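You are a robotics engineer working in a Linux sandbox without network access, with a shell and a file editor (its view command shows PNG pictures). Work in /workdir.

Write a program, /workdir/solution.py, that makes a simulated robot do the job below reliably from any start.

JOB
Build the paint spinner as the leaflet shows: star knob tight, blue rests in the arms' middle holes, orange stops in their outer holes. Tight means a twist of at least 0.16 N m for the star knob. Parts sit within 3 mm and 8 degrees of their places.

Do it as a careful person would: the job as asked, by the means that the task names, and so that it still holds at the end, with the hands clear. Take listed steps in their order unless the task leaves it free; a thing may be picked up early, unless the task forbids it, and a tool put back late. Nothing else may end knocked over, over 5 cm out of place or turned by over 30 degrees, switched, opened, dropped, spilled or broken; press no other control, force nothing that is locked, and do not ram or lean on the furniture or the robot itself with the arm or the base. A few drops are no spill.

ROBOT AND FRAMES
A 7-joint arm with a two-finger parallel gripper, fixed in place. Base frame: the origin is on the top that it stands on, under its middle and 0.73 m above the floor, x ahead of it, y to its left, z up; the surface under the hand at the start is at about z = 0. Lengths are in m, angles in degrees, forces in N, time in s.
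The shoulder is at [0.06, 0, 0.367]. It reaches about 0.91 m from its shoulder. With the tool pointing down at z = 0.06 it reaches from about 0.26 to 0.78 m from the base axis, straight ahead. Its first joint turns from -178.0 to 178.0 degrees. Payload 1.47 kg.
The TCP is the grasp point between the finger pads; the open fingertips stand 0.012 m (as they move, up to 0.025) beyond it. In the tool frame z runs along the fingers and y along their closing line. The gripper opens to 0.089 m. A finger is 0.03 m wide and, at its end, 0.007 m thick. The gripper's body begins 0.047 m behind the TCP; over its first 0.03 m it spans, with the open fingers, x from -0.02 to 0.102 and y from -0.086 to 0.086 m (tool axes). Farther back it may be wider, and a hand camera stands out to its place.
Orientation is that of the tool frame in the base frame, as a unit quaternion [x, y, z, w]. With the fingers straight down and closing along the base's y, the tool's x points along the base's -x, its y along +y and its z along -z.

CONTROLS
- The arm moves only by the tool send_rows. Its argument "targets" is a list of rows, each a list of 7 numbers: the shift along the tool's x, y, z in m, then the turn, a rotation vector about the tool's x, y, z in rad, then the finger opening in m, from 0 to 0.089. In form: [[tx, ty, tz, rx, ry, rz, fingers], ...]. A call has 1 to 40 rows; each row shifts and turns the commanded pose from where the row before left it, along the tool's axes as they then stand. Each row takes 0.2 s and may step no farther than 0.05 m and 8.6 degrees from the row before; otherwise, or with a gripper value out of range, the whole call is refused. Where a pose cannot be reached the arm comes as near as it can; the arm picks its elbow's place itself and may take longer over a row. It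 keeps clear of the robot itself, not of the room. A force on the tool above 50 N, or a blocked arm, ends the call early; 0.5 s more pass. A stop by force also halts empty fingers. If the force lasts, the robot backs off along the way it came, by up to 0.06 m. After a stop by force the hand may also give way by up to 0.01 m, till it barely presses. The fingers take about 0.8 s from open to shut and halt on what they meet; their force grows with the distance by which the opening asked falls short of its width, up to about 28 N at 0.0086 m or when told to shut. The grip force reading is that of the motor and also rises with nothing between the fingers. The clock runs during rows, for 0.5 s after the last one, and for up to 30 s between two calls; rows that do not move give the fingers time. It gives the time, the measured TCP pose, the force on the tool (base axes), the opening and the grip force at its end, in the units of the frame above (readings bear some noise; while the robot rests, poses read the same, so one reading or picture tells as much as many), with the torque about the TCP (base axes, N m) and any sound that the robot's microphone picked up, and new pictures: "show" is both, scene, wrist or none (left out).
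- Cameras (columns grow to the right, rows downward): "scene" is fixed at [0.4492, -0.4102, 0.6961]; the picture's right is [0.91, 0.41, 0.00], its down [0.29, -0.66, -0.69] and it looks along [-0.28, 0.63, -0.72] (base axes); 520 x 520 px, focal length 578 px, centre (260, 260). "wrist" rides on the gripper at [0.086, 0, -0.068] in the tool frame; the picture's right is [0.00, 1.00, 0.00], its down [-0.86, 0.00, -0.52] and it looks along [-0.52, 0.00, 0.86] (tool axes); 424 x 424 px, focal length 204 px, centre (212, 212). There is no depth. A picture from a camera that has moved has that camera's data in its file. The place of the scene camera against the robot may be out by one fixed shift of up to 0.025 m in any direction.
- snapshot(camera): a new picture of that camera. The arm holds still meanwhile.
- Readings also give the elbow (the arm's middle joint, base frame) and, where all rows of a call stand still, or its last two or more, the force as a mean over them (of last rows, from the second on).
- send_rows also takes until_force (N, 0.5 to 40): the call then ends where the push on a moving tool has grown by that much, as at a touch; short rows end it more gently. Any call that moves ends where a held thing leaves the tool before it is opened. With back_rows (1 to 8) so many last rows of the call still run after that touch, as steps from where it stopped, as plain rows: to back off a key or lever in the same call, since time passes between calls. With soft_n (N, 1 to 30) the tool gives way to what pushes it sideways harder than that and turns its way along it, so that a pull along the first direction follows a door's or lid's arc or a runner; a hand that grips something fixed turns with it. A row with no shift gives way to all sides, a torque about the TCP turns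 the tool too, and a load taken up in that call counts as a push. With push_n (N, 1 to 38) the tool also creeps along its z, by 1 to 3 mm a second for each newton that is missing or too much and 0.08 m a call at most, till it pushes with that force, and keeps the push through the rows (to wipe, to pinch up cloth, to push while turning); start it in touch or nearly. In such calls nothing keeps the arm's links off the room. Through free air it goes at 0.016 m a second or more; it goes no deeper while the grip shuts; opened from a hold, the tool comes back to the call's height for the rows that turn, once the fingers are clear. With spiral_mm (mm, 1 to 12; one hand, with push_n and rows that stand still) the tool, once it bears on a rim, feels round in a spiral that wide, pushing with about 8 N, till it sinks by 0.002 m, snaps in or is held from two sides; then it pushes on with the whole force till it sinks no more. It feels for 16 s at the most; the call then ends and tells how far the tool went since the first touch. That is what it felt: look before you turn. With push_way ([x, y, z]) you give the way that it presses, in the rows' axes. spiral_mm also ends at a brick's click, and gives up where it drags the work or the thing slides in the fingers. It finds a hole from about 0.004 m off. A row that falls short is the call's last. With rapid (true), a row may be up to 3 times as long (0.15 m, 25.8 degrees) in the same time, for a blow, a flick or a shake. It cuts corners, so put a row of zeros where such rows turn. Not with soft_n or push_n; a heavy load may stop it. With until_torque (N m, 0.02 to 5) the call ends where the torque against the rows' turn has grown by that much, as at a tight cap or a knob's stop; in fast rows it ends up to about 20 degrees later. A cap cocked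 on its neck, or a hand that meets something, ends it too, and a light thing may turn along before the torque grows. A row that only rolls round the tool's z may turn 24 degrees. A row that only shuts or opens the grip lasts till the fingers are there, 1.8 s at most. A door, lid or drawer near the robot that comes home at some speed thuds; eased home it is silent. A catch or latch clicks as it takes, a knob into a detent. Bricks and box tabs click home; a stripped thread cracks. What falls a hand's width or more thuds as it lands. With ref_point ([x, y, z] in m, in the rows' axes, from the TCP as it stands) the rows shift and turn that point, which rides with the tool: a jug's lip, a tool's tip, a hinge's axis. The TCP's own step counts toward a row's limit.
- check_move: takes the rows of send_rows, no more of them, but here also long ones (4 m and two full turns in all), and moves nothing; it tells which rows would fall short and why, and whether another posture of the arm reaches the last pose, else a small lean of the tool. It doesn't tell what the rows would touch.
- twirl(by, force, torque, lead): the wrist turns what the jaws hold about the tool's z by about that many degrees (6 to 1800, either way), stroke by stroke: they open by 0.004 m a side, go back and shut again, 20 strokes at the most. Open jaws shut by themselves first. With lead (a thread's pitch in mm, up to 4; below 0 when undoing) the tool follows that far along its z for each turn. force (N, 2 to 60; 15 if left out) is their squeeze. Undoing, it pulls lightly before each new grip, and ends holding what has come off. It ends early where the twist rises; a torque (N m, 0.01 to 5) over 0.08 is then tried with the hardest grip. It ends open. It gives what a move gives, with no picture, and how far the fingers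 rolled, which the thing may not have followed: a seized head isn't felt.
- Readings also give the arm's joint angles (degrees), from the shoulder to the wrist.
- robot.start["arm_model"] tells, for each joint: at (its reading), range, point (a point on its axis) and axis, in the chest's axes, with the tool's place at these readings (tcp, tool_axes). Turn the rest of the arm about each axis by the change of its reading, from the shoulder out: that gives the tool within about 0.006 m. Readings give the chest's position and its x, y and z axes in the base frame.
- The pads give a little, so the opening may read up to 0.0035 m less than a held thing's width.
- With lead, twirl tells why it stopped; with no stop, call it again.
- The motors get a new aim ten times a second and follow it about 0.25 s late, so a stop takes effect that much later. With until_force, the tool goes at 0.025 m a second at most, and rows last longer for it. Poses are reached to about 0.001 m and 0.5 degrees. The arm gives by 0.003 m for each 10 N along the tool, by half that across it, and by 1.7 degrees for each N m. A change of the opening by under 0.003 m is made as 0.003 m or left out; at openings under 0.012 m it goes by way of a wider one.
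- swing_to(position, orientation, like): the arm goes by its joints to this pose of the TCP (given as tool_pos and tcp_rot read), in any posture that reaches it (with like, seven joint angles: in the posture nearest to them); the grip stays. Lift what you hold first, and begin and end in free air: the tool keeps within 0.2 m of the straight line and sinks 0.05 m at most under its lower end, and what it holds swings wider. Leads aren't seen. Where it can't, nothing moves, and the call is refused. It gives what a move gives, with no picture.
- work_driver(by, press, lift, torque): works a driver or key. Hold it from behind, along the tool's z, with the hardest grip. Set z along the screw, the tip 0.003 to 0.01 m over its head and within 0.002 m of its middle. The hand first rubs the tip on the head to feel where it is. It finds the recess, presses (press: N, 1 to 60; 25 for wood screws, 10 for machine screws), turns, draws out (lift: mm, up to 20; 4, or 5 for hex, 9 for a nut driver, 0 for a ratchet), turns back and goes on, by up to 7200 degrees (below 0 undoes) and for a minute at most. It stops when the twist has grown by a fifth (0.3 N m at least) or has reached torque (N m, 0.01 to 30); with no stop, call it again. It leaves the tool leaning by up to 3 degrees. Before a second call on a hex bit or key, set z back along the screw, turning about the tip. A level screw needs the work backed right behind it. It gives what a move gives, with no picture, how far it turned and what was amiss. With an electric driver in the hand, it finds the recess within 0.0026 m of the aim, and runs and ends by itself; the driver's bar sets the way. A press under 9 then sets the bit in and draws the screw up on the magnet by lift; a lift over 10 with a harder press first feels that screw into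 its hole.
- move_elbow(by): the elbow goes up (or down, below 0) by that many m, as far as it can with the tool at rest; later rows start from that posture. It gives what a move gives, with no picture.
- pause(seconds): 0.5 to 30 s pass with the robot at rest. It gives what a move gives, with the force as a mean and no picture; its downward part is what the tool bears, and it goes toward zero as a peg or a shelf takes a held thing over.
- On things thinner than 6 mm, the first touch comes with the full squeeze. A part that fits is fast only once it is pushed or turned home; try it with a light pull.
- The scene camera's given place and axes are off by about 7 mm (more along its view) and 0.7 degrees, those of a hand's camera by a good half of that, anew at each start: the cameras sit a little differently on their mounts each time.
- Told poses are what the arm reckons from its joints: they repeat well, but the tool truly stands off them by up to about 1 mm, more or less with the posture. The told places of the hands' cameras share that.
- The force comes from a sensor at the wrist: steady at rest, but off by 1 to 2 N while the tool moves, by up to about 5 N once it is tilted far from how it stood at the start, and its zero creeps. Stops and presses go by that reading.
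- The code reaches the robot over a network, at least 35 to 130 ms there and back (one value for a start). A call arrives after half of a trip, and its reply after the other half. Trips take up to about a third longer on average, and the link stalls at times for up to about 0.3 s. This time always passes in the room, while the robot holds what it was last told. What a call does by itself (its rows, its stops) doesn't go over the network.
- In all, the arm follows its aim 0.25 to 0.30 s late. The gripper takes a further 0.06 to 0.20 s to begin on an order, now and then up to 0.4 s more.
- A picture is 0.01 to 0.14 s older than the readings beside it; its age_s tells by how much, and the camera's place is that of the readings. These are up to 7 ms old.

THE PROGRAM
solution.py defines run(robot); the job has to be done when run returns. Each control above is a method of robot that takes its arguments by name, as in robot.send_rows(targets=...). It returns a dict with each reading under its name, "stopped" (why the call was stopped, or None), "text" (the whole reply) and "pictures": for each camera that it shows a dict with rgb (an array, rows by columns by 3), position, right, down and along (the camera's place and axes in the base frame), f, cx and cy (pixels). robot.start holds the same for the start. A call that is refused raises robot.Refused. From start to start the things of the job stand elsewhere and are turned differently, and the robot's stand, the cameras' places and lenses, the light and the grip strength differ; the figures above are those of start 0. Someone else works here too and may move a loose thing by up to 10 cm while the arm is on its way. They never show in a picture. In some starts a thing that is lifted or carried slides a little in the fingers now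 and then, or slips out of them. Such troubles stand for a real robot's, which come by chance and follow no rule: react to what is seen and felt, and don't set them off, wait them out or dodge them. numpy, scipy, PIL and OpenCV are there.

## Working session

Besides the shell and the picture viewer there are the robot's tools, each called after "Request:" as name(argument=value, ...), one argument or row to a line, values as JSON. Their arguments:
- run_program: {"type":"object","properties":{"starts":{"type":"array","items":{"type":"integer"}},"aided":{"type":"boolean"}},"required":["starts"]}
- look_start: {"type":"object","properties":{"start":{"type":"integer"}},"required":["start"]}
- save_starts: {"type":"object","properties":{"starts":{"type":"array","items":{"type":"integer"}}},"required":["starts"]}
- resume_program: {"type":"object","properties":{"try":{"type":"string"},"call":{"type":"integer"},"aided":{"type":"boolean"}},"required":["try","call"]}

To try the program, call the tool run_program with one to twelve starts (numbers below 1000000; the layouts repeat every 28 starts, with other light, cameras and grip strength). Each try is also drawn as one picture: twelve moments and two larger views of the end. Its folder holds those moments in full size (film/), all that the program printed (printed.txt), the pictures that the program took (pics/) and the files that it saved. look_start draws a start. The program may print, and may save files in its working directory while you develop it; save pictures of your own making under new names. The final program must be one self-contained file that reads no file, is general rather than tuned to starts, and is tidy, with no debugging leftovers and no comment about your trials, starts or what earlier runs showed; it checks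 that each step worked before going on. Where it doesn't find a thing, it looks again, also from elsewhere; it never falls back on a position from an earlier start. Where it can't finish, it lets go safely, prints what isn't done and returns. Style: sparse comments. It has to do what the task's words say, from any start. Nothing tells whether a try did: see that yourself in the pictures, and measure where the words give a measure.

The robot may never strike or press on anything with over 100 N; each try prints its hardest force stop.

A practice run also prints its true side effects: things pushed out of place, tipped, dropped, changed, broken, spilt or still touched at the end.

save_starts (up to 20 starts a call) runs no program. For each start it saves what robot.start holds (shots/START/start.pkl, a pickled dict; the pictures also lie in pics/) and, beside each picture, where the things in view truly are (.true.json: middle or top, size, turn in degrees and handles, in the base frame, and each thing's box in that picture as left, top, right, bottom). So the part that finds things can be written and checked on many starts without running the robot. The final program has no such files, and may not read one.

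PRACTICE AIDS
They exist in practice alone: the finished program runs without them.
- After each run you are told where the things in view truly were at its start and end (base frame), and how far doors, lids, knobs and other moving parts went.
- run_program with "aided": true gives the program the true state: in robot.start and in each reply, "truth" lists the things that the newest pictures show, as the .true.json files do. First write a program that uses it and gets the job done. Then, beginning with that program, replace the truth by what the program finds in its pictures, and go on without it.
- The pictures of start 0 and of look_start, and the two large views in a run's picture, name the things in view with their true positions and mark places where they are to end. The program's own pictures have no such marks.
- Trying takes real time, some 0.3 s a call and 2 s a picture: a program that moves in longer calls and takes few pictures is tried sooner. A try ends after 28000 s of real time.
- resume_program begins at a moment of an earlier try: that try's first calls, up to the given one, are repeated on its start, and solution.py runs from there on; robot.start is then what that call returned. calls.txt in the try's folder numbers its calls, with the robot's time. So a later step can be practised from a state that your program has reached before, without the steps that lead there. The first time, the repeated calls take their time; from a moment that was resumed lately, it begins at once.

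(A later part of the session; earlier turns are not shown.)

Request:
resume_program(
  try="049_start121",
  call=696,
  aided=true,
)

```text
start 121: the program ran to its end; ended at 1315 s after 90 calls; force stops 0; side effects: none; picture: runs/050_start121/film.png
truly, at the start (base frame, m): spinner foot middle [0.226, 0.184, 0.043], turned -45.0 degrees; thrust bearing middle [0.136, 0.351, 0.013], turned 7.0 degrees; spinner hub middle [0.093, 0.303, 0.024], turned -43.0 degrees; spinner arm middle [0.004, 0.436, 0.014], turned -129.0 degrees; spinner arm middle [0.051, 0.356, 0.015], turned 47.0 degrees; blue canvas rest middle [0.278, -0.059, 0.017], turned 1.0 degrees; blue canvas rest middle [0.325, 0.025, 0.027], turned -49.0 degrees; blue canvas rest middle [0.361, 0.057, 0.027], turned -49.0 degrees; blue canvas rest middle [0.397, 0.088, 0.027], turned -49.0 degrees; orange canvas stop middle [0.321, -0.044, 0.034], turned -49.0 degrees; orange canvas stop middle [0.357, -0.012, 0.034], turned -49.0 degrees; orange canvas stop middle [0.394, 0.019, 0.034], turned -49.0 degrees; orange canvas stop middle [0.44, 0.078, 0.032], turned -129.0 degrees; star knob middle [0.184, 0.398, 0.02], turned -133.0 degrees; spinner leaflet middle [0.408, 0.409, 0.133], turned -52.0 degrees; spinner parts board middle [0.06, 0.348, 0.004], turned -43.0 degrees
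truly, at the end (base frame, m): spinner foot middle [0.241, 0.273, 0.043], turned -45.0 degrees; spinner hub middle [0.242, 0.273, 0.052], turned -98.0 degrees; spinner arm middle [0.242, 0.273, 0.065], turned -97.0 degrees; spinner arm middle [0.242, 0.273, 0.065], turned -8.0 degrees; blue canvas rest middle [0.252, 0.352, 0.077], turned 56.0 degrees; blue canvas rest middle [0.321, 0.262, 0.077], turned -43.0 degrees; blue canvas rest middle [0.163, 0.284, 0.077], turned 138.0 degrees; blue canvas rest middle [0.231, 0.194, 0.077], turned 37.0 degrees; orange canvas stop middle [0.256, 0.382, 0.084], turned 43.0 degrees; orange canvas stop middle [0.228, 0.164, 0.084], turned -143.0 degrees; orange canvas stop middle [0.35, 0.258, 0.084], turned -59.0 degrees; orange canvas stop middle [0.133, 0.289, 0.084], turned 35.0 degrees; star knob middle [0.241, 0.273, 0.085], turned -157.0 degrees; spinner parts board middle [0.06, 0.348, 0.004], turned -43.0 degrees; peg board middle [0.359, 0.022, 0.011], turned -49.0 degrees; spinner leaflet middle [0.408, 0.409, 0.133], turned -52.0 degrees
The paint spinner is built.
END calls 787 pictures 154
```

```bash
cd /workdir && grep -v "seat blue\|spinner [0-9]" runs/050_start121/log.txt | cut -c1-170
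```

```text
[705 1189s]  seat orange stop -0.3 0.74 err [ 0.3 -0.4 -0.1] tilt 0/0 true [133. 290.  84.]
[705 1189s]  seat orange stop -0.3 0.69 err [ 0.3 -0.2 -0.1] tilt 0/0 true [350. 256.  84.]
[705 1189s]  seat orange stop 60.4 0.60 err [-0.2 -0.4  0.7] tilt 180/180 true [228. 164.  96.]
[705 1189s]  seat orange stop -0.4 0.72 err [ 0.4 -0.4  0. ] tilt 0/0 true [256. 382.  84.]
[705 1189s] inspected 4 3
[710 1196s]  identify orange stop 2 0.64 err [-0.1 -0.4  0. ] tilt 180/180 true [228. 164.  96.]
[714 1209s]  confirm err [-0.3 -0.6  0. ] tilt 180/180 true [228. 164.  96.]
[718 1216s]  grasp orange stop tool az -17 lean -60 side -0 grip [-23.4   0.   11.3] pitch 120.0 w 0.016
[721 1219s]  in hand 0.62 err [-1.9 -0.4 -0.4] tilt 179/180 tool az -18 lean -60 side 0 grip [-24.    0.1  12. ] pitch 120.6 w 0.0155
[730 1235s]  put down tool az 1 lean 31 side 0 grip [-24.    0.1  12. ] pitch 120.6 w 0.0235
[734 1243s]  identify orange stop 2 0.79 err [ 0.5 -0.   0.3] tilt 91/90 true [ 90. 428.  16.]
[736 1248s]  identify orange stop 3 0.79 err [0.5 0.  0.2] tilt 91/90 true [ 90. 428.  16.]
[741 1254s]  confirm err [0.9 0.5 0. ] tilt 91/90 true [ 90. 428.  16.]
[748 1264s]  grasp orange stop tool az -179 lean 46 side -0 grip [14.4 -0.  43.4] pitch -45.0 w 0.016
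   REFUSED 752 swing_to it found no way there; nothing moved
[763 1282s]  in hand 0.45 err [-1.5  2.2 -1.1] tilt 8/0 tool az -68 lean -45 side 0 grip [15.7  0.3 44.4] pitch -53.0 w 0.016
[767 1286s]  in hand 0.39 err [-2.   2.8 -0.3] tilt 0/8 tool az -68 lean -53 side 0 grip [15.4  0.4 44.4] pitch -52.9 w 0.016
[773 1296s]  lower True -1.4 [0.6, 0.1, 0.6] [-0.  0.  0.]
[777 1299s]  seat orange stop -0.2 0.72 err [-0.   0.2 -0.2] tilt 1/0 true [228. 164.  84.]
[777 1299s] MOUNTED orange stop
[785 1310s]  seat orange stop -0.2 0.71 err [ 0.2 -0.5  0.1] tilt 0/0 true [133. 289.  84.]
[785 1310s]  seat orange stop -0.8 0.71 err [ 0.4 -0.6 -0.3] tilt 0/0 true [350. 258.  84.]
[785 1310s]  seat orange stop 0.3 0.59 err [ 0.2 -0.4  0. ] tilt 0/0 true [228. 164.  84.]
[785 1310s]  seat orange stop -0.2 0.73 err [-0.3 -0.4  0.1] tilt 0/0 true [256. 382.  84.]
[785 1310s] inspected 4 4
>>> The paint spinner is built.
>>> END calls 787 pictures 154
```

```bash
cd /workdir; ls; wc -l src/*.py; cat dev/mk.sh; ls runs | tail -5
```

```text
dev
pics
runs
shots
solution.py
solution_039.py
src
src_023
src_027
src_033
src_038
src_039
src_048
start0
   151 src/a_geometry.py
   266 src/b_robot.py
   122 src/c_shapes.py
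   199 src/d_match.py
   354 src/e_find.py
   268 src/f_bench.py
   179 src/g_holds.py
   670 src/h_build.py
  2209 total
#!/bin/bash
# dev build: mk.sh [extra python line]
cd /workdir; cat src/*.py dev/hook.py > solution.py; echo "$1" >> solution.py; python3 -c "import ast;ast.parse(open('solution.py').read())"
049_start118
049_start119
049_start120
049_start121
050_start121
```

```bash
cd /workdir; cat src/a_geometry.py src/b_robot.py
```

```text
"""Builds the paint spinner: bearing, hub, two arms, star knob, four rests, four stops.

Lengths are in metres, poses are 4x4 matrices in the base frame. A part's own z is its
axis and points up once it is mounted; its origin lies in its underside.
"""
import heapq
import itertools

import cv2
import numpy as np
from scipy.spatial import ConvexHull
from scipy.spatial.transform import Rotation

X, Y, Z = np.eye(3)
rad = np.radians


class Trouble(Exception):
    """A step did not work; it may be tried again."""


class Moved(Trouble):
    """The table is no longer as it was last seen."""


# ---------------------------------------------------------------- geometry

def norm(v):
    return np.linalg.norm(v, axis=-1)


def unit(v):
    return v / np.maximum(norm(v), 1e-12)[..., None]


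def heading(angle):
    return np.stack([np.cos(angle), np.sin(angle), np.zeros_like(angle)], -1)


def bearing_of(v):
    return np.arctan2(v[..., 1], v[..., 0])


def wrap(angle, period=2 * np.pi):
    return (angle + period / 2) % period - period / 2


def grid(*axes):
    return np.array(list(itertools.product(*axes)), float).T


def pose(at=(0, 0, 0), turn=(0, 0, 0)):
    """Poses from positions and rotation vectors; leading axes broadcast."""
    at, turn = np.broadcast_arrays(np.asarray(at, float), np.asarray(turn, float))
    out = np.zeros(at.shape[:-1] + (4, 4))
    out[..., :3, :3] = Rotation.from_rotvec(turn.reshape(-1, 3).copy()).as_matrix().reshape(at.shape + (3,))
    out[..., :3, 3] = at
    out[..., 3, 3] = 1
    return out


def spin(axis, angle):
    return pose(turn=np.asarray(angle, float)[..., None] * axis)


def inverse(T):
    return np.linalg.inv(T)


def carry(T, points):
    return points @ np.swapaxes(T[..., :3, :3], -1, -2) + T[..., None, :3, 3]


def turn_of(T):
    return Rotation.from_matrix(T[..., :3, :3]).as_rotvec()


def shifted(T, by):
    out = np.array(T)
    out[..., :3, 3] += by
    return out


class Solid:
    """A box, or a cylinder about its own z, given by its middle and half sizes."""

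    def __init__(self, T, half, round=False):
        self.T, self.half, self.round = T, np.array(half, float), round

    def moved(self, T):
        return Solid(T @ self.T, self.half, self.round)

    def local(self, points):
        return (points - self.T[:3, 3]) @ self.T[:3, :3]

    def distance(self, points):
        p = self.local(points)
        if self.round:
            d = np.stack([np.hypot(p[..., 0], p[..., 1]) - self.half[0], np.abs(p[..., 2]) - self.half[2]], -1)
        else:
            d = np.abs(p) - self.half
        return norm(np.maximum(d, 0)) + np.minimum(d.max(-1), 0)

    def hides(self, points, eye, grow=0.0):
        """Whether the solid stands between each point and the eye."""
        p, half = self.local(points), self.half + grow
        d = self.local(eye) - p + 1e-12
        a, b = (-half - p) / d, (half - p) / d
        near, far = np.minimum(a, b), np.maximum(a, b)
        if self.round:
            dd = d[..., 0] ** 2 + d[..., 1] ** 2
            mid = -(p[..., 0] * d[..., 0] + p[..., 1] * d[..., 1]) / dd
            chord = mid ** 2 - (p[..., 0] ** 2 + p[..., 1] ** 2 - half[0] ** 2) / dd
            span = np.sign(chord) * np.sqrt(np.abs(chord))
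            near, far = np.maximum(near[..., 2], mid - span), np.minimum(far[..., 2], mid + span)
        else:
            near, far = near.max(-1), far.min(-1)
        return np.maximum(near, 0) < np.minimum(far, 1)


def box(low, high):
    low, high = np.array(low, float), np.array(high, float)
    return Solid(pose((low + high) / 2), (high - low) / 2)


def cylinder(radius, z0, z1, x=0.0, y=0.0):
    return Solid(pose((x, y, (z0 + z1) / 2)), (radius, radius, (z1 - z0) / 2), round=True)


def balls(start, end, radius, count):
    return np.c_[np.linspace(start, end, count), np.broadcast_to(radius, count)]


def clearance(spheres, solids, horizon=0.05):
    """Least gap of each set of spheres (sets, n, 4) to the solids, as far as the horizon."""
    gap = np.full(len(spheres), horizon)
    if spheres.size:
        middle = spheres[..., :3].mean(1)
        size = (norm(spheres[..., :3] - middle[:, None]) + spheres[..., 3]).max(1)
        for solid in solids:
            near = solid.distance(middle) - size < gap
            if near.any():
                gap[near] = np.minimum(gap[near], (solid.distance(spheres[near, :, :3]) - spheres[near, :, 3]).min(1))
    return gap


def carry_balls(T, spheres):
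    points = carry(T, spheres[:, :3])
    return np.concatenate([points, np.broadcast_to(spheres[:, 3:], points.shape[:-1] + (1,))], -1)


# ---------------------------------------------------------------- the robot's own shape

JOINT_POINTS = np.array([[0.06, 0, 0.367], [0.06, 0, 0.367], [0.06, 0, 0.66], [0.1125, 0, 0.66],
                         [0.035, 0, 1.0025], [0.035, 0, 1.0025], [-0.041, 0, 1.0995]])
JOINT_AXES = (2, 1, 2, 1, 2, 1, 2)
JOINT_LOW = rad([-170, -112, -170, 30, -170, -90, -168])
JOINT_HIGH = rad([170, 114, 170, 179.5, 170, 125, 168])
FLANGE_TO_TCP = pose((0, 0, 0.1498), Z * np.pi)
SHOULDER = JOINT_POINTS[0] * (1, 1, 0)
LINKS = {2: balls((0, 0, -0.1), (0.045, 0, 0), 0.056, 3),
         4: np.r_[balls((0, 0, -0.27), (0, 0, -0.07), 0.052, 5), [[0, 0, 0, 0.058]]],
         6: balls((0, 0, -0.11), (0, 0, 0), 0.042, 4)}
PLATE = box((-0.132, -0.13, 0.064), (0.149, 0.222, 0.101))
STAND = [PLATE, cylinder(0.135, 0, 0.07), cylinder(0.064, 0.1, 0.42, x=0.06), cylinder(0.03, 0.1, 1.2, -0.092, 0.17)]
TABLE = box((-2, -2, -1), (2, 2, 0))
CAMERA = pose((0.0865, 0, -0.0678), Y * rad(-31.1)) @ spin(Z, np.pi / 2)
OPEN = 0.088


def fingertip(opening):
    """How far the fingertips stand beyond the TCP; they swing forward as they close."""
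    return np.sqrt(0.055 ** 2 - (opening / 2 - 0.009) ** 2) - 0.030


def finger_balls(opening):
    tip, parts = fingertip(opening), []
    for side in (-1, 1):
        for back, radius in ((0.0015, 0.0015), (0.0035, 0.0035), (0.011, 0.004), (0.021, 0.006), (0.033, 0.007)):
            y, x = side * (opening / 2 + max(radius, 0.003)), 0.0155 - radius
            parts.append(balls((-x, y, tip - back), (x, y, tip - back), radius, 4 if back < 0.02 else 3))
    return np.concatenate(parts)


def hand_balls(opening):
    tip = fingertip(opening)
    parts = [balls((0, 0, -0.125), (0, 0, -0.1), (0.045, 0.036), 2),
             balls((-0.042, 0, -0.125), (-0.042, 0, -0.105), 0.02, 2),
             balls((0.05, 0, -0.125), (0.07, 0, -0.1), 0.012, 2), [[0.09, 0, -0.077, 0.025]]]
    for side in (-1, 1):
        parts += [balls((0, side * 0.029, -0.105), (0, side * 0.029, -0.072), (0.03, 0.026), 2),
                  balls((0, side * (opening / 2 + 0.012), tip - 0.046), (0, side * (opening / 2 + 0.027), tip - 0.064),
                        (0.012, 0.015), 2),
                  [[0, side * (opening / 4 + 0.042), tip - 0.085, 0.013]]]
    return np.concatenate(parts)


def hand_solids(opening):
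    tip, solids = fingertip(opening), [box((-0.024, -0.056, -0.15), (0.024, 0.056, -0.047))]
    segments = ((0.0155, 0.008, 0, 0.02), (0.0155, 0.014, 0.012, 0.042), (0.014, 0.04, 0.04, 0.08))
    for side in (-1, 1):
        for wide, thick, ahead, behind in segments:
            low, high = sorted((side * opening / 2, side * (opening / 2 + thick)))
            solids.append(box((-wide, low, tip - behind), (wide, high, tip - ahead)))
    return solids


def link_frames(q):
    """Frames of the seven links for postures (n, 7)."""
    frames, T = [], np.eye(4)
    cos, sin = np.cos(q), np.sin(q)
    for i, axis in enumerate(JOINT_AXES):
        step = np.tile(np.eye(4), (len(q), 1, 1))
        a, b = (0, 1) if axis == 2 else (2, 0)
        step[:, a, a] = step[:, b, b] = cos[:, i]
        step[:, b, a], step[:, a, b] = sin[:, i], -sin[:, i]
        step[:, :3, 3] = JOINT_POINTS[i] - (JOINT_POINTS[i - 1] if i else 0)
        T = T @ step
        frames.append(T)
    return frames


def tool_pose(q):
    return link_frames(q)[-1] @ FLANGE_TO_TCP


def link_balls(q):
    frames = link_frames(q)
    return np.concatenate([carry_balls(frames[i], spheres) for i, spheres in LINKS.items()], 1)


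def postures(goals, seed=None):
    """Elbow-up postures for tool poses (n, 4, 4), and whether each is reached."""
    if seed is None:
        swing = bearing_of(goals[:, :3, 3] - 0.25 * goals[:, :3, 2] - SHOULDER)
        q = np.tile([0, 0.2, 0, 2.3, 0, 0.7, 0], (len(goals), 1))
        q[:, 0] = swing
        q[:, 6] = wrap(swing - bearing_of(goals[:, :3, 1]) - np.pi / 2)
    else:
        q = np.array(np.broadcast_to(seed, (len(goals), 7)))
    rounds = 30 if seed is None else 12
    for k in range(rounds):
        frames = link_frames(q)
        T = frames[-1] @ FLANGE_TO_TCP
        miss = np.c_[goals[:, :3, 3] - T[:, :3, 3], 0.3 * turn_of(goals @ np.swapaxes(T, 1, 2))]
        axes = np.stack([f[:, :3, a] for f, a in zip(frames, JOINT_AXES)], 1)
        levers = T[:, None, :3, 3] - np.stack([f[:, :3, 3] for f in frames], 1)
        Jt = np.concatenate([np.cross(axes, levers), 0.3 * axes], 2)
        J = np.swapaxes(Jt, 1, 2)
        pull = -q * (0, 0, 0.5, 0, 0.15, 0, 0) * (seed is None and k < rounds - 5)
        rest = miss[..., None] - J @ pull[..., None]
        step = pull + (Jt @ np.linalg.solve(J @ Jt + 1e-4 * np.eye(6), rest))[..., 0]
        q += step * np.minimum(1, 0.4 / (np.abs(step).max(1, keepdims=True) + 1e-9))
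        if seed is None:
            q[:, 6] = wrap(q[:, 6])
        q[:, :6] = np.clip(q[:, :6], JOINT_LOW[:6], JOINT_HIGH[:6])
    return q, (norm(miss) < 5e-4) & (np.abs(q[:, 6]) < JOINT_HIGH[6])


def strain(q):
    """A cost that grows toward the joints' ends and with a twisted elbow or wrist."""
    near = np.maximum(0, 1 - np.minimum(q - JOINT_LOW, JOINT_HIGH - q) / rad([20, 20, 20, 6, 20, 20, 45]))
    return (near ** 2).sum(-1) + q ** 2 @ (0, 0, 0.4, 0, 0.15, 0, 0.03)


def pointing_down(at, azimuth, lean=0.0):
    """Tool poses with the camera toward the azimuth; a positive lean lifts the camera's side."""
    return pose(at, np.asarray(azimuth, float)[..., None] * Z) @ spin(X, np.pi) @ spin(Y, lean)


# ---------------------------------------------------------------- moving

class Arm:
    """Moves the robot; `room` is a function that lists the solids to keep clear of."""

    def __init__(self, robot, room):
        self.robot, self.room = robot, room
        self.order = OPEN
        self.load = np.zeros((0, 4))
        self.note(robot.start)

    def note(self, reply):
        self.reply = reply
        self.T = pose(reply["tool_pos"], Rotation.from_quat(reply["tcp_rot"]).as_rotvec())
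        self.q = rad(reply["joint angles"])
        self.opening = reply["width"]
        return reply

    def rows_to(self, goal, start=None, stride=0.045):
        start = self.T if start is None else start
        shift, turn = goal[:3, 3] - start[:3, 3], turn_of(inverse(start) @ goal)
        count = int(max(1, np.ceil(norm(shift) / stride), np.ceil(norm(turn) / rad(8))))
        return [[*((start @ pose(turn=turn * i / count))[:3, :3].T @ shift / count).tolist(),
                 *(turn / count).tolist(), self.order] for i in range(count)]

    def send(self, rows, **options):
        return self.note(self.robot.send_rows(targets=rows, **options))

    def line(self, goal, stride=0.045, **options):
        """A straight move; returns why it stopped early, or None."""
        return self.send(self.rows_to(goal, stride=stride)[:40], **options)["stopped"]

    def miss(self, goal):
        return norm(goal[:3, 3] - self.T[:3, 3]) + 0.03 * norm(turn_of(inverse(self.T) @ goal))

    def rows_through(self, goals):
        return [row for start, goal in zip([self.T, *goals], goals) for row in self.rows_to(goal, start)][:40]

    def can_follow(self, goals):
        return "would fall short" not in self.robot.check_move(targets=self.rows_through(goals))["text"]

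    def fingers(self, opening):
        self.order = float(np.clip(opening, 0, OPEN))
        self.send([[0, 0, 0, 0, 0, 0, self.order]])

    def gaps(self, q, opening=None, load=None, solids=None):
        """Least gap of arm, hand and load to the room, for each posture."""
        opening = self.opening if opening is None else opening
        solids = STAND + [TABLE] + (self.room() if solids is None else solids)
        hand = np.concatenate([finger_balls(opening), hand_balls(opening), self.load if load is None else load])
        return np.minimum(clearance(carry_balls(tool_pose(q), hand), solids), clearance(link_balls(q), solids))

    def free_way(self, a, b, margin):
        count = int(np.abs(b - a).max() / rad(2.5)) + 2
        gaps = self.gaps(np.linspace(a, b, count))
        ramp = np.linspace(0, 0.003 * count, count)
        return np.all(gaps >= np.minimum(margin, np.minimum(gaps[0] + ramp, gaps[-1] + ramp[::-1])) - 0.002)

    def route(self, goal, margin, refused=()):
        """The shortest chain of clear joint moves to the goal that has no leg like a refused one."""
        nodes = [self.q, goal]
        for q in (self.q, goal):
            T = tool_pose(q[None])[0]
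            inward = unit((SHOULDER - T[:3, 3]) * (1, 1, 0))
            ways = np.array([Z * 0.05, Z * 0.12, Z * 0.22, Z * 0.12 + inward * 0.1, -T[:3, 2] * 0.08])
            above, reached = postures(shifted(np.tile(T, (len(ways), 1, 1)), ways), q)
            nodes += list(above[reached]) + [np.r_[q[0], rad([-18, 0, 125, 0, 74]), q[6]]]
        queue, done = [(0.0, [0])], set()
        while queue:
            cost, path = heapq.heappop(queue)
            if path[-1] in done or (len(path) > 1 and not self.free_way(nodes[path[-2]], nodes[path[-1]], margin)):
                continue
            if path[-1] == 1:
                return [nodes[i] for i in path[1:]]
            done.add(path[-1])
            for i in set(range(len(nodes))) - done:
                leg = np.array([nodes[path[-1]], nodes[i]])
                if all(norm(leg - other).sum() > 0.4 * norm(other[1] - other[0]) for other in refused):
                    heapq.heappush(queue, (cost + 0.5 + norm(leg[1] - leg[0]), path + [i]))
        return None

    def swing(self, goal):
        """One joint move; tells whether the robot took it."""
        for q in np.linspace(self.q, goal, int(abs(goal - self.q)[0] / rad(100)) + 2)[1:]:
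            T = tool_pose(q[None])[0]
            try:
                self.note(self.robot.swing_to(position=T[:3, 3].tolist(), like=np.degrees(q).tolist(),
                                              orientation=Rotation.from_matrix(T[:3, :3]).as_quat().tolist()))
            except self.robot.Refused:
                return False
            if self.reply["stopped"] or self.miss(T) > 0.01:
                raise Moved(f"the arm stopped on its way: {self.reply['stopped']}")
        return True

    def trace(self, goal):
        """Takes the tool along a joint move's way by rows; tells whether it arrived."""
        way = tool_pose(np.linspace(self.q, goal, int(np.abs(goal - self.q).sum() / rad(8)) + 2)[1:])
        for stretch in np.split(way, np.arange(13, len(way), 13)):
            if not self.can_follow(stretch):
                return False
            if self.send(self.rows_through(stretch))["stopped"]:
                raise Moved(f"the arm stopped on its way: {self.reply['stopped']}")
        return self.miss(way[-1]) < 0.01

    def travel(self, goal):
        """Goes to a posture through free air; tells whether there was a way."""
        refused = []
        while len(refused) < 4 and (route := self.route(goal, 0.025, refused) or self.route(goal, 0.012, refused)):
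            barred = next((q for q in route if not self.swing(q)), None)
            if barred is None:
                return True
            refused.append(np.array([self.q, barred]))
            if self.trace(barred) and barred is goal:
                return True
        return False

    def go(self, goal, stride=0.03):
        """A short straight move through free air that must arrive."""
        for _ in range(2):
            stopped = self.line(goal, stride)
            if stopped:
                raise Trouble(f"the arm stopped on its way: {stopped}")
            if self.miss(goal) < 0.008:
                return
        raise Trouble("the arm fell short")

    def settle(self, goal, within):
        for _ in range(4):
            if norm(goal[:3, 3] - self.T[:3, 3]) > within:
                self.go(goal)

    def twirl(self, by, **options):
        """Starts with the last joint off its middle, so that the strokes keep away from its ends."""
        self.line(self.T @ spin(Z, np.sign(by) * rad(45) - self.q[6]))
        reply = self.note(self.robot.twirl(by=by, lead=np.sign(by) * 1.25, **options))
        self.order = min(self.opening, OPEN)
        return reply["stopped"] or ""

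    def feel(self, goal, stride, force, **options):
        """A slow straight move that ends at a touch; tells whether it touched."""
        for _ in range(int(norm(goal[:3, 3] - self.T[:3, 3]) / (36 * stride))):
            part = shifted(self.T, unit(goal[:3, 3] - self.T[:3, 3]) * 36 * stride)
            if self.line(part, stride, until_force=force, **options):
                return True
        return bool(self.line(goal, stride, until_force=force, **options))
```

```bash
cd /workdir; dev/mk.sh "STOP_AT=1500"; cat dev/hook.py | head -80; cat src/h_build.py | sed -n 1,330p
```

```text
# ================================================================ development only
import pickle, time, copy, os
np.set_printoptions(precision=1, suppress=True, linewidth=200)
KIND={'spinner foot':FOOT,'thrust bearing':BEARING,'spinner hub':HUB,'spinner arm':ARM,'star knob':KNOB,'blue canvas rest':REST,'orange canvas stop':STOP,'spinner parts board':PARTS_BOARD,'peg board':PEG_BOARD}
SHAPES={s.name:s for s in KIND.values()}
Shape.__reduce__=lambda s:(SHAPES.get,(s.name,))
_print=print; LOG=None
def note(*a): QUIET or _print(*a,file=LOG,flush=True)
QUIET=False
def print(*a,**k):
    _print(*a,flush=True)
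    if LOG: note('>>>',*a)
class Proxy:
    def __init__(s,robot):
        s.r=robot; s.start=robot.start; s.Refused=robot.Refused; s.n=0; s.log=[]; s.truth=robot.start.get('truth') or []; s.t=0
    def __getattr__(s,name):
        f=getattr(s.r,name)
        def call(**k):
            s.n+=1
            try: r=f(**k)
            except s.Refused as e:
                note('   REFUSED',s.n,name,str(e)[:150]); s.log.append((name,k,str(e))); raise
            if name=='snapshot': s.truth=r.get('truth') or []
            s.t=r.get('time_s',s.t)
            keep=dict(r)
            if r.get('pictures'): keep['pictures']={c:{**p,'rgb':cv2.imencode('.png',p['rgb'])[1]} for c,p in r['pictures'].items()}
            s.log.append((name,k,keep))
            if r.get('stopped') and (VERBOSE or 'changed by as much' not in r['stopped']): note('   stop',s.n,name,r['stopped'][:50],r.get('contact_force'),r.get('tool_pos'))
            if name=='twirl': note('   twirl',r['tool_pos'],r['width'],r['text'].split('chest axes')[1].split('\n',1)[-1].replace('\n','; ')[:200])
            return r
        return call
VERBOSE=False
def tilt_of(T): return np.arccos(np.clip(T[..., 2, 2], -1, 1))
def err(b,th,T=None):
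    T=th.T if T is None else T
    m=carry(T,th.shape.middle[None])[0]
    c=[t for t in b.robot.truth if KIND.get(t['name']) is th.shape]
    if not c: return f'at {m*1000} tilt {np.degrees(tilt_of(T)):.0f}'
    t=min(c,key=lambda t:norm(np.array(t['centre'])-m))
    out=f"err {(m-t['centre'])*1000} tilt {np.degrees(tilt_of(T)):.0f}/{t['tilt']}"
    if th.shape in (ARM,HUB): out+=f" yaw {wrap(np.degrees(bearing_of(T[:3,0]))-t['yaw'],360/th.shape.turns):.1f}"
    return out+f" true {np.array(t['centre'])*1000}"
def say(b,*a): note(f'[{b.robot.n} {b.robot.t:.0f}s]',*a)
def after(cls,name,tell):
    f=getattr(cls,name)
    def g(self,*a,**k):
        r=f(self,*a,**k); tell(self,r,*a,**k); return r
    setattr(cls,name,g)
def hold_text(b):
    T=b.arm.T; g=b.grip
    return f"tool az {np.degrees(bearing_of(T[:3,0])):.0f} lean {np.degrees(np.arcsin(T[2,0])):.0f} side {np.degrees(np.arcsin(T[2,1])):.0f} grip {g[:3,3]*1000} pitch {np.degrees(np.arctan2(g[0,2],-g[2,2])):.1f} w {b.arm.opening}"
after(Builder,'take_stock',lambda b,r:say(b,'stock',{s.name[:6]:len(b.all(s)) for s in STOCK if len(b.all(s))!=STOCK[s]},'leaflet',len(b.leaflet),'cloths',len(b.cloths)))
after(Bench,'learn_camera',lambda b,r,*a:say(b,'camera',(inverse(CAMERA)@b.mount)[:3,3]*1000,np.degrees(turn_of(inverse(CAMERA)@b.mount))))
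after(Bench,'identify',lambda b,r,th,v:say(b,' identify',th.shape.name,len(v),f'{r[1]:.2f}',err(b,th,r[0])))
after(Bench,'confirm',lambda b,r,th:say(b,' confirm',err(b,th)))
after(Bench,'follow_spinner',lambda b,r,v,s:say(b,' spinner',len(v),r,'|'.join(err(b,t).split(' true')[0] for t in [b.foot]+(b.mounted(ARM) or b.mounted(HUB)))))
after(Builder,'grasp',lambda b,r,th,*a:say(b,' grasp',th.shape.name,hold_text(b)))
after(Builder,'measure_grip',lambda b,r,v:say(b,' in hand',f'{agreement(b.held.shape,b.held.T,[v],b.blockers(b.held)):.2f}',err(b,b.held).split(' true')[0],hold_text(b)))
after(Builder,'lower',lambda b,r,seat,off:say(b,' lower',r,f'{b.height_over(seat)*1000:.1f}',b.arm.reply['contact_force'],off*1000))
after(Builder,'find_on_seat',lambda b,r,th,seat,v,*a:(r is not None or th in b.things) and say(b,' seat',th.shape.name,None if r is None else round(r*1000,1),f'{agreement(th.shape,th.T,v,b.blockers(th)):.2f}',err(b,th)))
after(Builder,'slide_foot',lambda b,r,s:r and say(b,' slid',s*1000,round(np.degrees(b.cross)),err(b,b.foot)))
after(Builder,'turn_rotor',lambda b,r,a:r and say(b,' turned rotor',round(np.degrees(a)),b.arm.reply['contact_force'],err(b,b.mounted(HUB)[0])))
after(Builder,'bring_out',lambda b,r,th,g:say(b,' brought out',th.shape.name))
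after(Builder,'inspect',lambda b,r:say(b,'inspected',len(b.mounted(REST)),len(b.mounted(STOP))))
after(Builder,'put_down',lambda b,r,*a:say(b,' put down',hold_text(b)))
after(Builder,'turn_over',lambda b,r,th:say(b,' turned over',b.arm.reply['contact_force'],hold_text(b)))
after(Builder,'mount_part',lambda b,r,th:say(b,'MOUNTED',th.shape.name))
STATE=('mount','balance','things','leaflet','cloths','held','grip','surveys','cross','calibrated','stocked','tight')
STATES={}
_step=Builder.step
def step(b):
    STATES[b.robot.n]=pickle.dumps({k:(None if getattr(b,k) is UNSEEN else [(t.shape.name,t.T,b.things.index(t.base) if t.base else None,t.home,t.tries,t.sure) for t in b.things] if k=='things' else [(s.T,s.half,s.round) for s in getattr(b,k)] if k in('leaflet','cloths') else getattr(b,k)) for k in STATE if k!='held'})
    if b.robot.n>STOP_AT: raise KeyboardInterrupt
    return _step(b)
Builder.step=step
def restore(b,blob):
    d=pickle.loads(blob); b.calibrated=d.get('surveyed',False)
    for k,v in d.items():
# ---------------------------------------------------------------- building

ORDER = (BEARING, HUB, ARM, KNOB, REST, STOP)
PEG_HOLE = {REST: HOLES[1], STOP: HOLES[2]}
ARM_TOP, SEATED = 0.072, 0.0022


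def entry_of(shape):
    """The height of a part's underside where it meets the stud or its hole."""
    return ARM_TOP if shape in PEG_HOLE else STUD_TOP


def holes_in(arm, shape):
    """The poses of a peg in the two holes that an arm has for it."""
    up = arm.T if arm.T[2, 2] > 0 else arm.T @ ARM_OVER
    return up @ SPINS[::12] @ pose((PEG_HOLE[shape], 0, ARM.height - PIN))


class Builder(Bench):
    def __init__(self, robot):
        super().__init__(robot)
        self.cross, self.width, self.retreat = 0.0, 0.0, None
        self.stocked = self.tight = False

    def due(self):
        return next((shape for shape in ORDER if len(self.mounted(shape)) < STOCK[shape]), None)

    def notch_down(self):
        return bool(self.mounted(ARM))

    def seats(self, shape):
        """The poses in which the next part of a shape may be mounted, what it then rides on, and a cost for each."""
        centre = self.foot.T[:3, 3] + Z * SEAT[shape]
        if shape in PEG_HOLE:
            poses, bases = [], []
            for arm in self.mounted(ARM):
                for T in holes_in(arm, shape):
                    hole = T[:3, 3] + PIN * T[:3, 2]
                    if all(norm((peg.middle - hole)[:2]) > 0.012 for peg in self.mounted(shape)):
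                        poses += list(pose((*hole[:2], centre[2]), Z * bearing_of(T[:3, 0])) @ SPINS[::2])
                        bases += [arm] * len(SPINS[::2])
            return np.array(poses), bases, np.resize(np.abs(SPINS[::2, 1, 0]), len(poses))
        if shape is ARM:
            hub, first = self.mounted(HUB)[0], self.mounted(ARM)
            poses = pose(centre, Z * bearing_of((first or [hub])[0].T[:3, 0])) @ SPINS[::6]
            poses = poses[1::2] @ ARM_OVER if first else poses
            return poses, [hub] * len(poses), np.zeros(len(poses))
        poses = pose(centre, Z * self.cross) @ SPINS[::6 if shape is HUB else 1]
        return poses, [self.foot] * len(poses), np.zeros(len(poses))

    def seat_access(self, thing, grips, least=0.0012):
        shape = thing.shape
        places, _, costs = self.seats(shape)
        slack = 0.002 if shape in PEG_HOLE else 0
        rise = entry_of(shape) + 0.025 - SEAT[shape] - slack
        access = Access(WIDTH[shape], shifted(places, Z * slack), grips, self.room(thing), rise, costs, least)
        access.cost += 10 * ramp(-access.tools[..., 2, 0], 0.5, 0.9)
        if shape is KNOB:
            access.cost[:, (grips[:, 2, 2] > -np.cos(rad(5))) | (np.abs(grips[:, 0, 3]) > 0.0035)] = np.inf
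        return access

    def on_spinner(self, thing):
        points, solids = carry(thing.T, thing.shape.points), solids_of(self.mounted(), thing) + self.foot.solids[2:]
        return any(solid.distance(points).min() < 0.004 for solid in solids)

    def pick_access(self, thing, grips, width=None, rise=0.02):
        if self.on_spinner(thing):
            rise = max(rise, entry_of(thing.shape) + 0.012 - thing.middle[2] + thing.shape.middle[2])
        places, costs = alike(thing.shape, thing.T), 0
        if thing.shape is ARM:  # the closing fingers roll it into line
            rolls = np.repeat(rad([0, 8, -8, 16, -16]), 2)
            places = np.tile(places, (5, 1, 1)) @ pose(ARM.middle, np.outer(rolls, X)) @ pose(-ARM.middle)
            costs = 5 * np.abs(rolls)
        solids = [solid for solid in self.room(thing) if not (thing.cornered and solid in self.cloths)]
        access = Access(width or WIDTH[thing.shape], places, grips, solids, rise, costs)
        access.cost += np.random.default_rng(thing.tries).uniform(0, 3 * max(0, thing.tries - 1), access.cost.shape)
        return access

    def free_spots(self, thing):
        """A few roomy, level places among the things that stand on the table, or on the parts board."""
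        long, boards = thing.shape is ARM, self.all(PARTS_BOARD)
        along, steps = np.linspace(-0.105, 0.105, 8) if long else [0], np.arange(-40, 41) * 0.016
        x, y, yaw = grid(steps, steps, rad(np.arange(0, 180, 15) if long else [0]))
        centre = (boards or [self.foot])[0].T
        frame = pose(centre[:3, 3] * (1, 1, 0), Z * bearing_of(centre[:3, 0]))
        spots = frame @ pose(np.c_[x, y, 0 * x], np.outer(yaw, Z))
        ground = [carry(t.T, t.shape.points) for t in self.things if t.shape in GROUNDED]
        ground += [[solid.T[:3, 3]] for solid in STAND[1:2] + self.leaflet[:1]]
        for side in ConvexHull(np.concatenate(ground)[:, :2]).equations:
            outmost = spots[:, :2, 3] @ side[:2] + np.abs(spots[:, :2, 0] @ side[:2]) * along[-1]
            spots = spots[outmost + side[2] < -0.025]
        lines, solids = carry(spots, np.outer(along, X)), STAND + self.room(thing, *boards)
        gaps = np.min([solid.distance(lines + Z * z).min(1) for solid in solids for z in (0.01, 0.06)], 0)
        for board in solids_of(boards):
            beyond = (np.abs(board.local(lines)) - board.half)[..., :2].max(-1)
            on_it = beyond.max(1) < 0
            spots[on_it, 2, 3] = PARTS_BOARD.height
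            gaps = np.minimum(gaps, np.where(on_it, 0.025 - beyond.max(1), beyond.min(1)))
        merit = np.minimum(gaps, 0.09) - 0.25 * np.abs(norm(spots[:, :3, 3] - SHOULDER) - 0.45) - (gaps < 0.033)
        chosen = []
        while len(chosen) < (12 if long else 3) and merit.max(initial=-1) > -0.5:
            chosen.append(spots[merit.argmax()])
            merit[norm(lines - lines[merit.argmax()]).max(1) < (0.035 if long else 0.09)] = -1
        return chosen

    def resting_places(self, thing):
        """Groups of alike poses in which a thing may be put down, and a cost for each group."""
        shape = thing.shape
        ways = [(np.eye(4), 3 * (shape in PEG_HOLE))]
        if shape is ARM:  # held across its thickness, it is let go leaning and falls flat
            ways = [(spin(X, rad(side + lean)), 4 * (bool(side) != self.notch_down()))
                    for side in (0, 180) for lean in (0, 55, -55)]
        elif shape is not BEARING:
            tilts = (75, 100) if shape is KNOB else (90,)
            ways += [(turn @ spin(Y, rad(tilt)), 0) for turn in SPINS[::3] for tilt in tilts]
        if thing is self.held and shape is not ARM:  # failing all else, with the tool straight down
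            ways += [(turn @ spin(X, np.pi) @ pose(turn=turn_of(self.grip)), 15) for turn in SPINS[::3]]
        groups = []
        for spot, (way, cost) in itertools.product(self.free_spots(thing), ways):
            T = way @ pose(-shape.middle)
            poses = alike(shape, spot @ shifted(T, -Z * carry(T, shape.points)[:, 2].min()))
            groups.append((poses[::1 if shape in (HUB, ARM) else 2 if way[2, 2] > 0.5 else 12], cost))
        return groups

    def rest_access(self, thing, groups, grips, least=0.0012):
        if not groups:
            raise Trouble(f"no room to put the {thing.shape.name} down")
        places, costs = zip(*[(T, cost) for poses, cost in groups for T in poses])
        width = self.width if self.held else WIDTH[thing.shape]
        return Access(width, shifted(np.array(places), Z * 0.002), grips, self.room(thing), 0.025, costs, least)

    def approach(self, access, choose):
        """Travels to the start of the cheapest way in that the arm can follow; returns its (place, grip)."""
        for _ in range(8):
            grip = choose()
            if grip is None:
                break
            i = access.best(grip)
            if not self.held:
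                self.arm.fingers(access.opening[i])
            if self.arm.travel(access.q[i]) and self.arm.can_follow([access.above(i), access.tools[i]]):
                return i
            access.cost[norm(access.q - access.q[i]) < 0.15] = np.inf
        return None

    def leave(self, rise):
        self.retreat, (lifted, away) = None, way_out(self.arm.T, rise)
        self.arm.go(lifted, 0.008)
        if self.held and self.held.shape is ARM and (shift := self.way_aside()).any():
            self.arm.go(shifted(lifted, shift), 0.008)
            away = shifted(away, shift)
        self.arm.go(away)

    def way_aside(self):
        """The shortest level shift that takes the load out from under whatever overhangs it."""
        far, way = np.c_[[0, 0], grid((0.025, 0.05, 0.08, 0.12), rad(np.arange(0, 360, 30)))]
        shifts = far[:, None] * heading(way)
        path = np.r_[np.linspace(0 * shifts, shifts, 6), np.linspace(shifts, shifts + 0.1 * Z, 8)]
        spheres = np.r_[finger_balls(self.width), hand_balls(self.width), self.arm.load]
        gaps = clearance(carry_balls(pose(path.reshape(-1, 3)) @ self.arm.T, spheres), STAND + self.room(), 0.005)
        return shifts[np.argmax(gaps.reshape(len(path), -1).min(0) - 0.03 * far)]

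    def grasp(self, thing, access, choose):
        """Closes the fingers on a thing; returns the chosen (place, grip)."""
        i = self.approach(access, choose)
        if i is None:
            raise Trouble(f"no way to take the {thing.shape.name}")
        before = thing.T
        self.confirm(thing)
        change = thing.T @ inverse(before)
        tool = change @ access.tools[i]
        self.retreat = way_out(tool, access.rise)[0]
        if self.arm.feel(self.retreat, 0.005, 8) or self.arm.feel(shifted(tool, Z * 0.004), 0.004, 6):
            raise Trouble(f"the fingers met something on their way to the {thing.shape.name}")
        self.arm.settle(shifted(tool, Z * 0.004), 0.0006)
        if self.arm.feel(tool, 0.002, 5):
            self.arm.line(shifted(self.arm.T, Z * 0.001))
        self.arm.fingers(0)
        if not min(access.width, WIDTH.get(thing.shape, 1)) - 0.0045 < self.arm.opening < access.width + 0.0045:
            self.arm.fingers(access.opening[i])
            raise Trouble(f"the fingers missed the {thing.shape.name}")
        drift = (inverse(self.arm.T) @ tool)[:3, 3] * (1, 0, 1)
        self.grip = pose(drift) @ inverse(access.tools[i]) @ access.places[i[0]]
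        return i

    def pick(self, thing, access, choose):
        _, grip = self.grasp(thing, access, choose)
        if thing.shape is KNOB and norm(thing.T[:3, 3] - self.foot.T[:3, 3] - Z * (SEAT[KNOB] + 0.005)) < 0.008:
            self.unscrew()
        self.held, self.width, self.arm.load = thing, self.arm.opening, carry_balls(self.grip, thing.shape.balls)
        thing.cornered = 0
        self.leave(access.rise)
        return grip

    def release(self, rise):
        thing, self.held = self.held, None
        thing.T, self.arm.load = self.arm.T @ self.grip, self.arm.load[:0]
        self.arm.fingers(max(self.arm.order, self.arm.opening + 0.008, WIDTH[thing.shape] + 0.008))
        self.leave(rise)

    def holding(self):
        """Whether the thing that was picked is still between the fingers; if not, it is looked for anew."""
        if self.held and self.arm.opening < 0.4 * self.width:
            self.held, self.arm.load, self.stocked = None, self.arm.load[:0], False
        return bool(self.held)

    def measure_grip(self, view):
        """Fits the held thing's pose in the hand, allowing for its having slid or swung."""
        if not self.holding():
            raise Moved("the part slipped out of the fingers")
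        shape, blockers, tool = self.held.shape, self.blockers(self.held), view.tool
        pad = pose(Z * (fingertip(self.arm.opening) - 0.006))
        turns = rad([0, 15, 30, 45] if shape is KNOB else [0])
        pitches = rad([0, -8, 8, -18, 18, -32, 32])
        x, z, pitch, turn = grid((0, -0.005, 0.005), (0, -0.004, 0.004, 0.009), pitches, turns)
        slipped = tool @ pad @ pose(np.c_[x, 0 * x, z], np.outer(pitch, Y)) @ inverse(pad) @ self.grip @ spin(Z, turn)
        belief = stiffness((0.0015, 0.0008, 0.0012), (0.004, 0.04, 0.004) if shape is ARM else (0.03, 0.04, 0.04), tool)
        poses = refine(shape, slipped, [view], blockers, belief, (5, 4, 3, 2, 2))
        scores = judge(shape, poses, [view], blockers)[0]
        best = np.argmax(scores - 0.08 * np.any([x, z, pitch], 0))
        if scores[best] > 0.18:
            self.grip, self.held.T = inverse(tool) @ poses[best] @ spin(Z, -turn[best]), poses[best]
            self.arm.load = carry_balls(self.grip, shape.balls)

    def put_down(self, groups):
        """Sets the held thing down; where it meets something too high up, another place is tried."""
        access = self.rest_access(self.held, groups, self.grip[None], -0.001)
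        for tries_left in (2, 1, 0):
            i = self.approach(access, lambda: cheapest(0, access))
            if i is None:
                raise Trouble(f"no way to put the {self.held.shape.name} down")
            tool, self.retreat = access.tools[i], access.above(i)
            if not self.arm.feel(self.retreat, 0.005, 4) and not self.arm.feel(shifted(tool, Z * 0.005), 0.003, 3):
                self.arm.feel(shifted(tool, -Z * 0.006), 0.001, 2)
            access.cost[norm(access.tools[..., :3, 3] - tool[:3, 3]) < 0.03] = np.inf
            if self.arm.miss(tool) < 0.02 or not tries_left or cheapest(0, access) is None:
                break
            self.back_off()
        self.release(access.rise)

    def regrasp(self, thing, grips, costs, pick, seat):
        """Puts a thing down in the pose from which the fewest and easiest grips lead to its seat."""
        groups = self.resting_places(thing)
        rest = self.rest_access(thing, groups, grips)
        for end in (pick, seat, rest):
            end.check(np.flatnonzero(~end.checked))
        ends = np.cumsum([len(poses) for poses, _ in groups])
        there = np.array([cost.min(0) for cost in np.split(rest.cost, ends[:-1])])
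        onward = (there + costs + seat.cost.min(0)).min(1)
        for _ in range(2):
            onward = np.minimum(onward, 5 + (there + costs + (there + onward[:, None]).min(0)).min(1))
        options = there + onward[:, None]
        grip = self.pick(thing, pick, lambda: cheapest(costs + options.min(0), pick))
        self.measure_grip(self.view())
        self.put_down([(poses, cost) for (poses, _), cost in zip(groups, options[:, grip]) if np.isfinite(cost)])

    def bring_out(self, thing, groups):
        """Takes a thing by any grip that has room, and puts it down in one of the groups of poses."""
        ways = [(costs, self.pick_access(thing, grips, width, rise)) for rise in (0.02, LOW_RISE)
                for grips, costs, width in spare_holds(thing.shape, alike(thing.shape, thing.T)[0]) if len(grips)]
        ways = [way for way in ways if cheapest(*way) is not None]
        thing.cornered += 1
        if not ways:
            if thing.cornered > 3:
                self.refute(thing)
            raise Trouble(f"no way to take the {thing.shape.name}")
        costs, pick = ways[(thing.cornered - 1) // 2 % len(ways)]
        self.pick(thing, pick, lambda: cheapest(costs, pick))
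        self.put_down(groups)

    def turn_over(self, thing):
        """Stands an arm on one end and lays it down on its other face; it pivots between the pads."""
        spots = np.array([T for spot in self.free_spots(thing) for T in spot @ SPINS[::12]]).reshape(-1, 4, 4)
        turned = spin(X, np.pi * self.notch_down()) @ pose(-ARM.middle)
        places, room = spots @ pose((-0.105, 0, 0.003), -Y * rad(70)) @ pose(X * ARM_REACH) @ turned, self.room(thing)

        def choose(grips, costs, stand, *pick):
            while len(spots) and (grip := cheapest(costs, stand, *pick)) is not None:
                i = stand.best(grip)
                q, reached = postures(laying_down(stand.tools[i], grips[grip], spots[i[0]]), stand.q[i])
                if reached.all() and self.arm.gaps(q[:-1], WIDTH[ARM], np.zeros((0, 4)), room).min() > 0.004:
                    return grip
                stand.cost[i] = np.inf
            return None

        grips, costs = end_holds()
        pick, stand = self.pick_access(thing, grips), Access(WIDTH[ARM], places, grips, room, 0.03, steep=-0.4)
        if choose(grips, costs, stand, pick) is None:
            groups = self.resting_places(thing)
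            for poses, _ in groups:
                same_face = poses[0, 2, 2] * thing.T[2, 2] > 0.7
                if same_face and choose(grips, costs, stand, Access(WIDTH[ARM], poses, grips, room, 0.02)) is not None:
                    return self.bring_out(thing, [(other, 10 * (other is not poses)) for other, _ in groups])
            raise Trouble("no room to turn the arm over")
        self.pick(thing, pick, lambda: choose(grips, costs, stand, pick))
        stand = Access(WIDTH[ARM], places, self.grip[None], room, 0.03, steep=-0.4)
        i = self.approach(stand, lambda: choose([self.grip], 0, stand))
        if i is None or not self.arm.feel(shifted(stand.tools[i], -Z * 0.015), 0.002, 2):
            raise Trouble("no way to stand the arm on its end")
        self.arm.send(self.arm.rows_through(laying_down(self.arm.T, self.grip, spots[i[0]])), until_force=15)
        laid = spots[i[0]] @ pose((-END_GRIP, 0, ARM.middle[2])) @ turned
        stray = (held_end(self.arm.T @ self.grip) - spots[i[0], :3, 3]) * (1, 1, 0)
        self.grip = inverse(self.arm.T) @ shifted(laid, stray)
        self.release(0.025)

    def fetch(self, thing):
        """Picks a part up with a grip in which it can be mounted."""
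        grips, costs = holds_on(thing.shape)
        for attempt in range(5):
            self.locate(thing)
            pick, seat = self.pick_access(thing, grips), self.seat_access(thing, grips)
            if cheapest(costs, pick) is None:
                self.bring_out(thing, self.resting_places(thing))
            elif thing.shape is ARM and (thing.T[2, 2] < 0) != self.notch_down():
                self.turn_over(thing)
            elif cheapest(costs, pick, seat) is None or not (attempt or thing.tries % 4):
                self.regrasp(thing, grips, costs, pick, seat)
            else:
                self.pick(thing, pick, lambda: cheapest(costs, pick, seat))
                if thing.shape is not ARM or self.arm.opening < WIDTH[ARM] + 0.001:
                    return
                self.put_down(self.resting_places(thing))  # it is caught by its edges
        raise Trouble(f"no grip serves to mount the {thing.shape.name}")

    def hover(self):
        """Brings the held part over a seat and measures both; returns the seat's number."""
        for _ in range(4):
            access = self.seat_access(self.held, self.grip[None], -0.0005)
            i = self.approach(access, lambda: cheapest(0, access))
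            if i is None:
```

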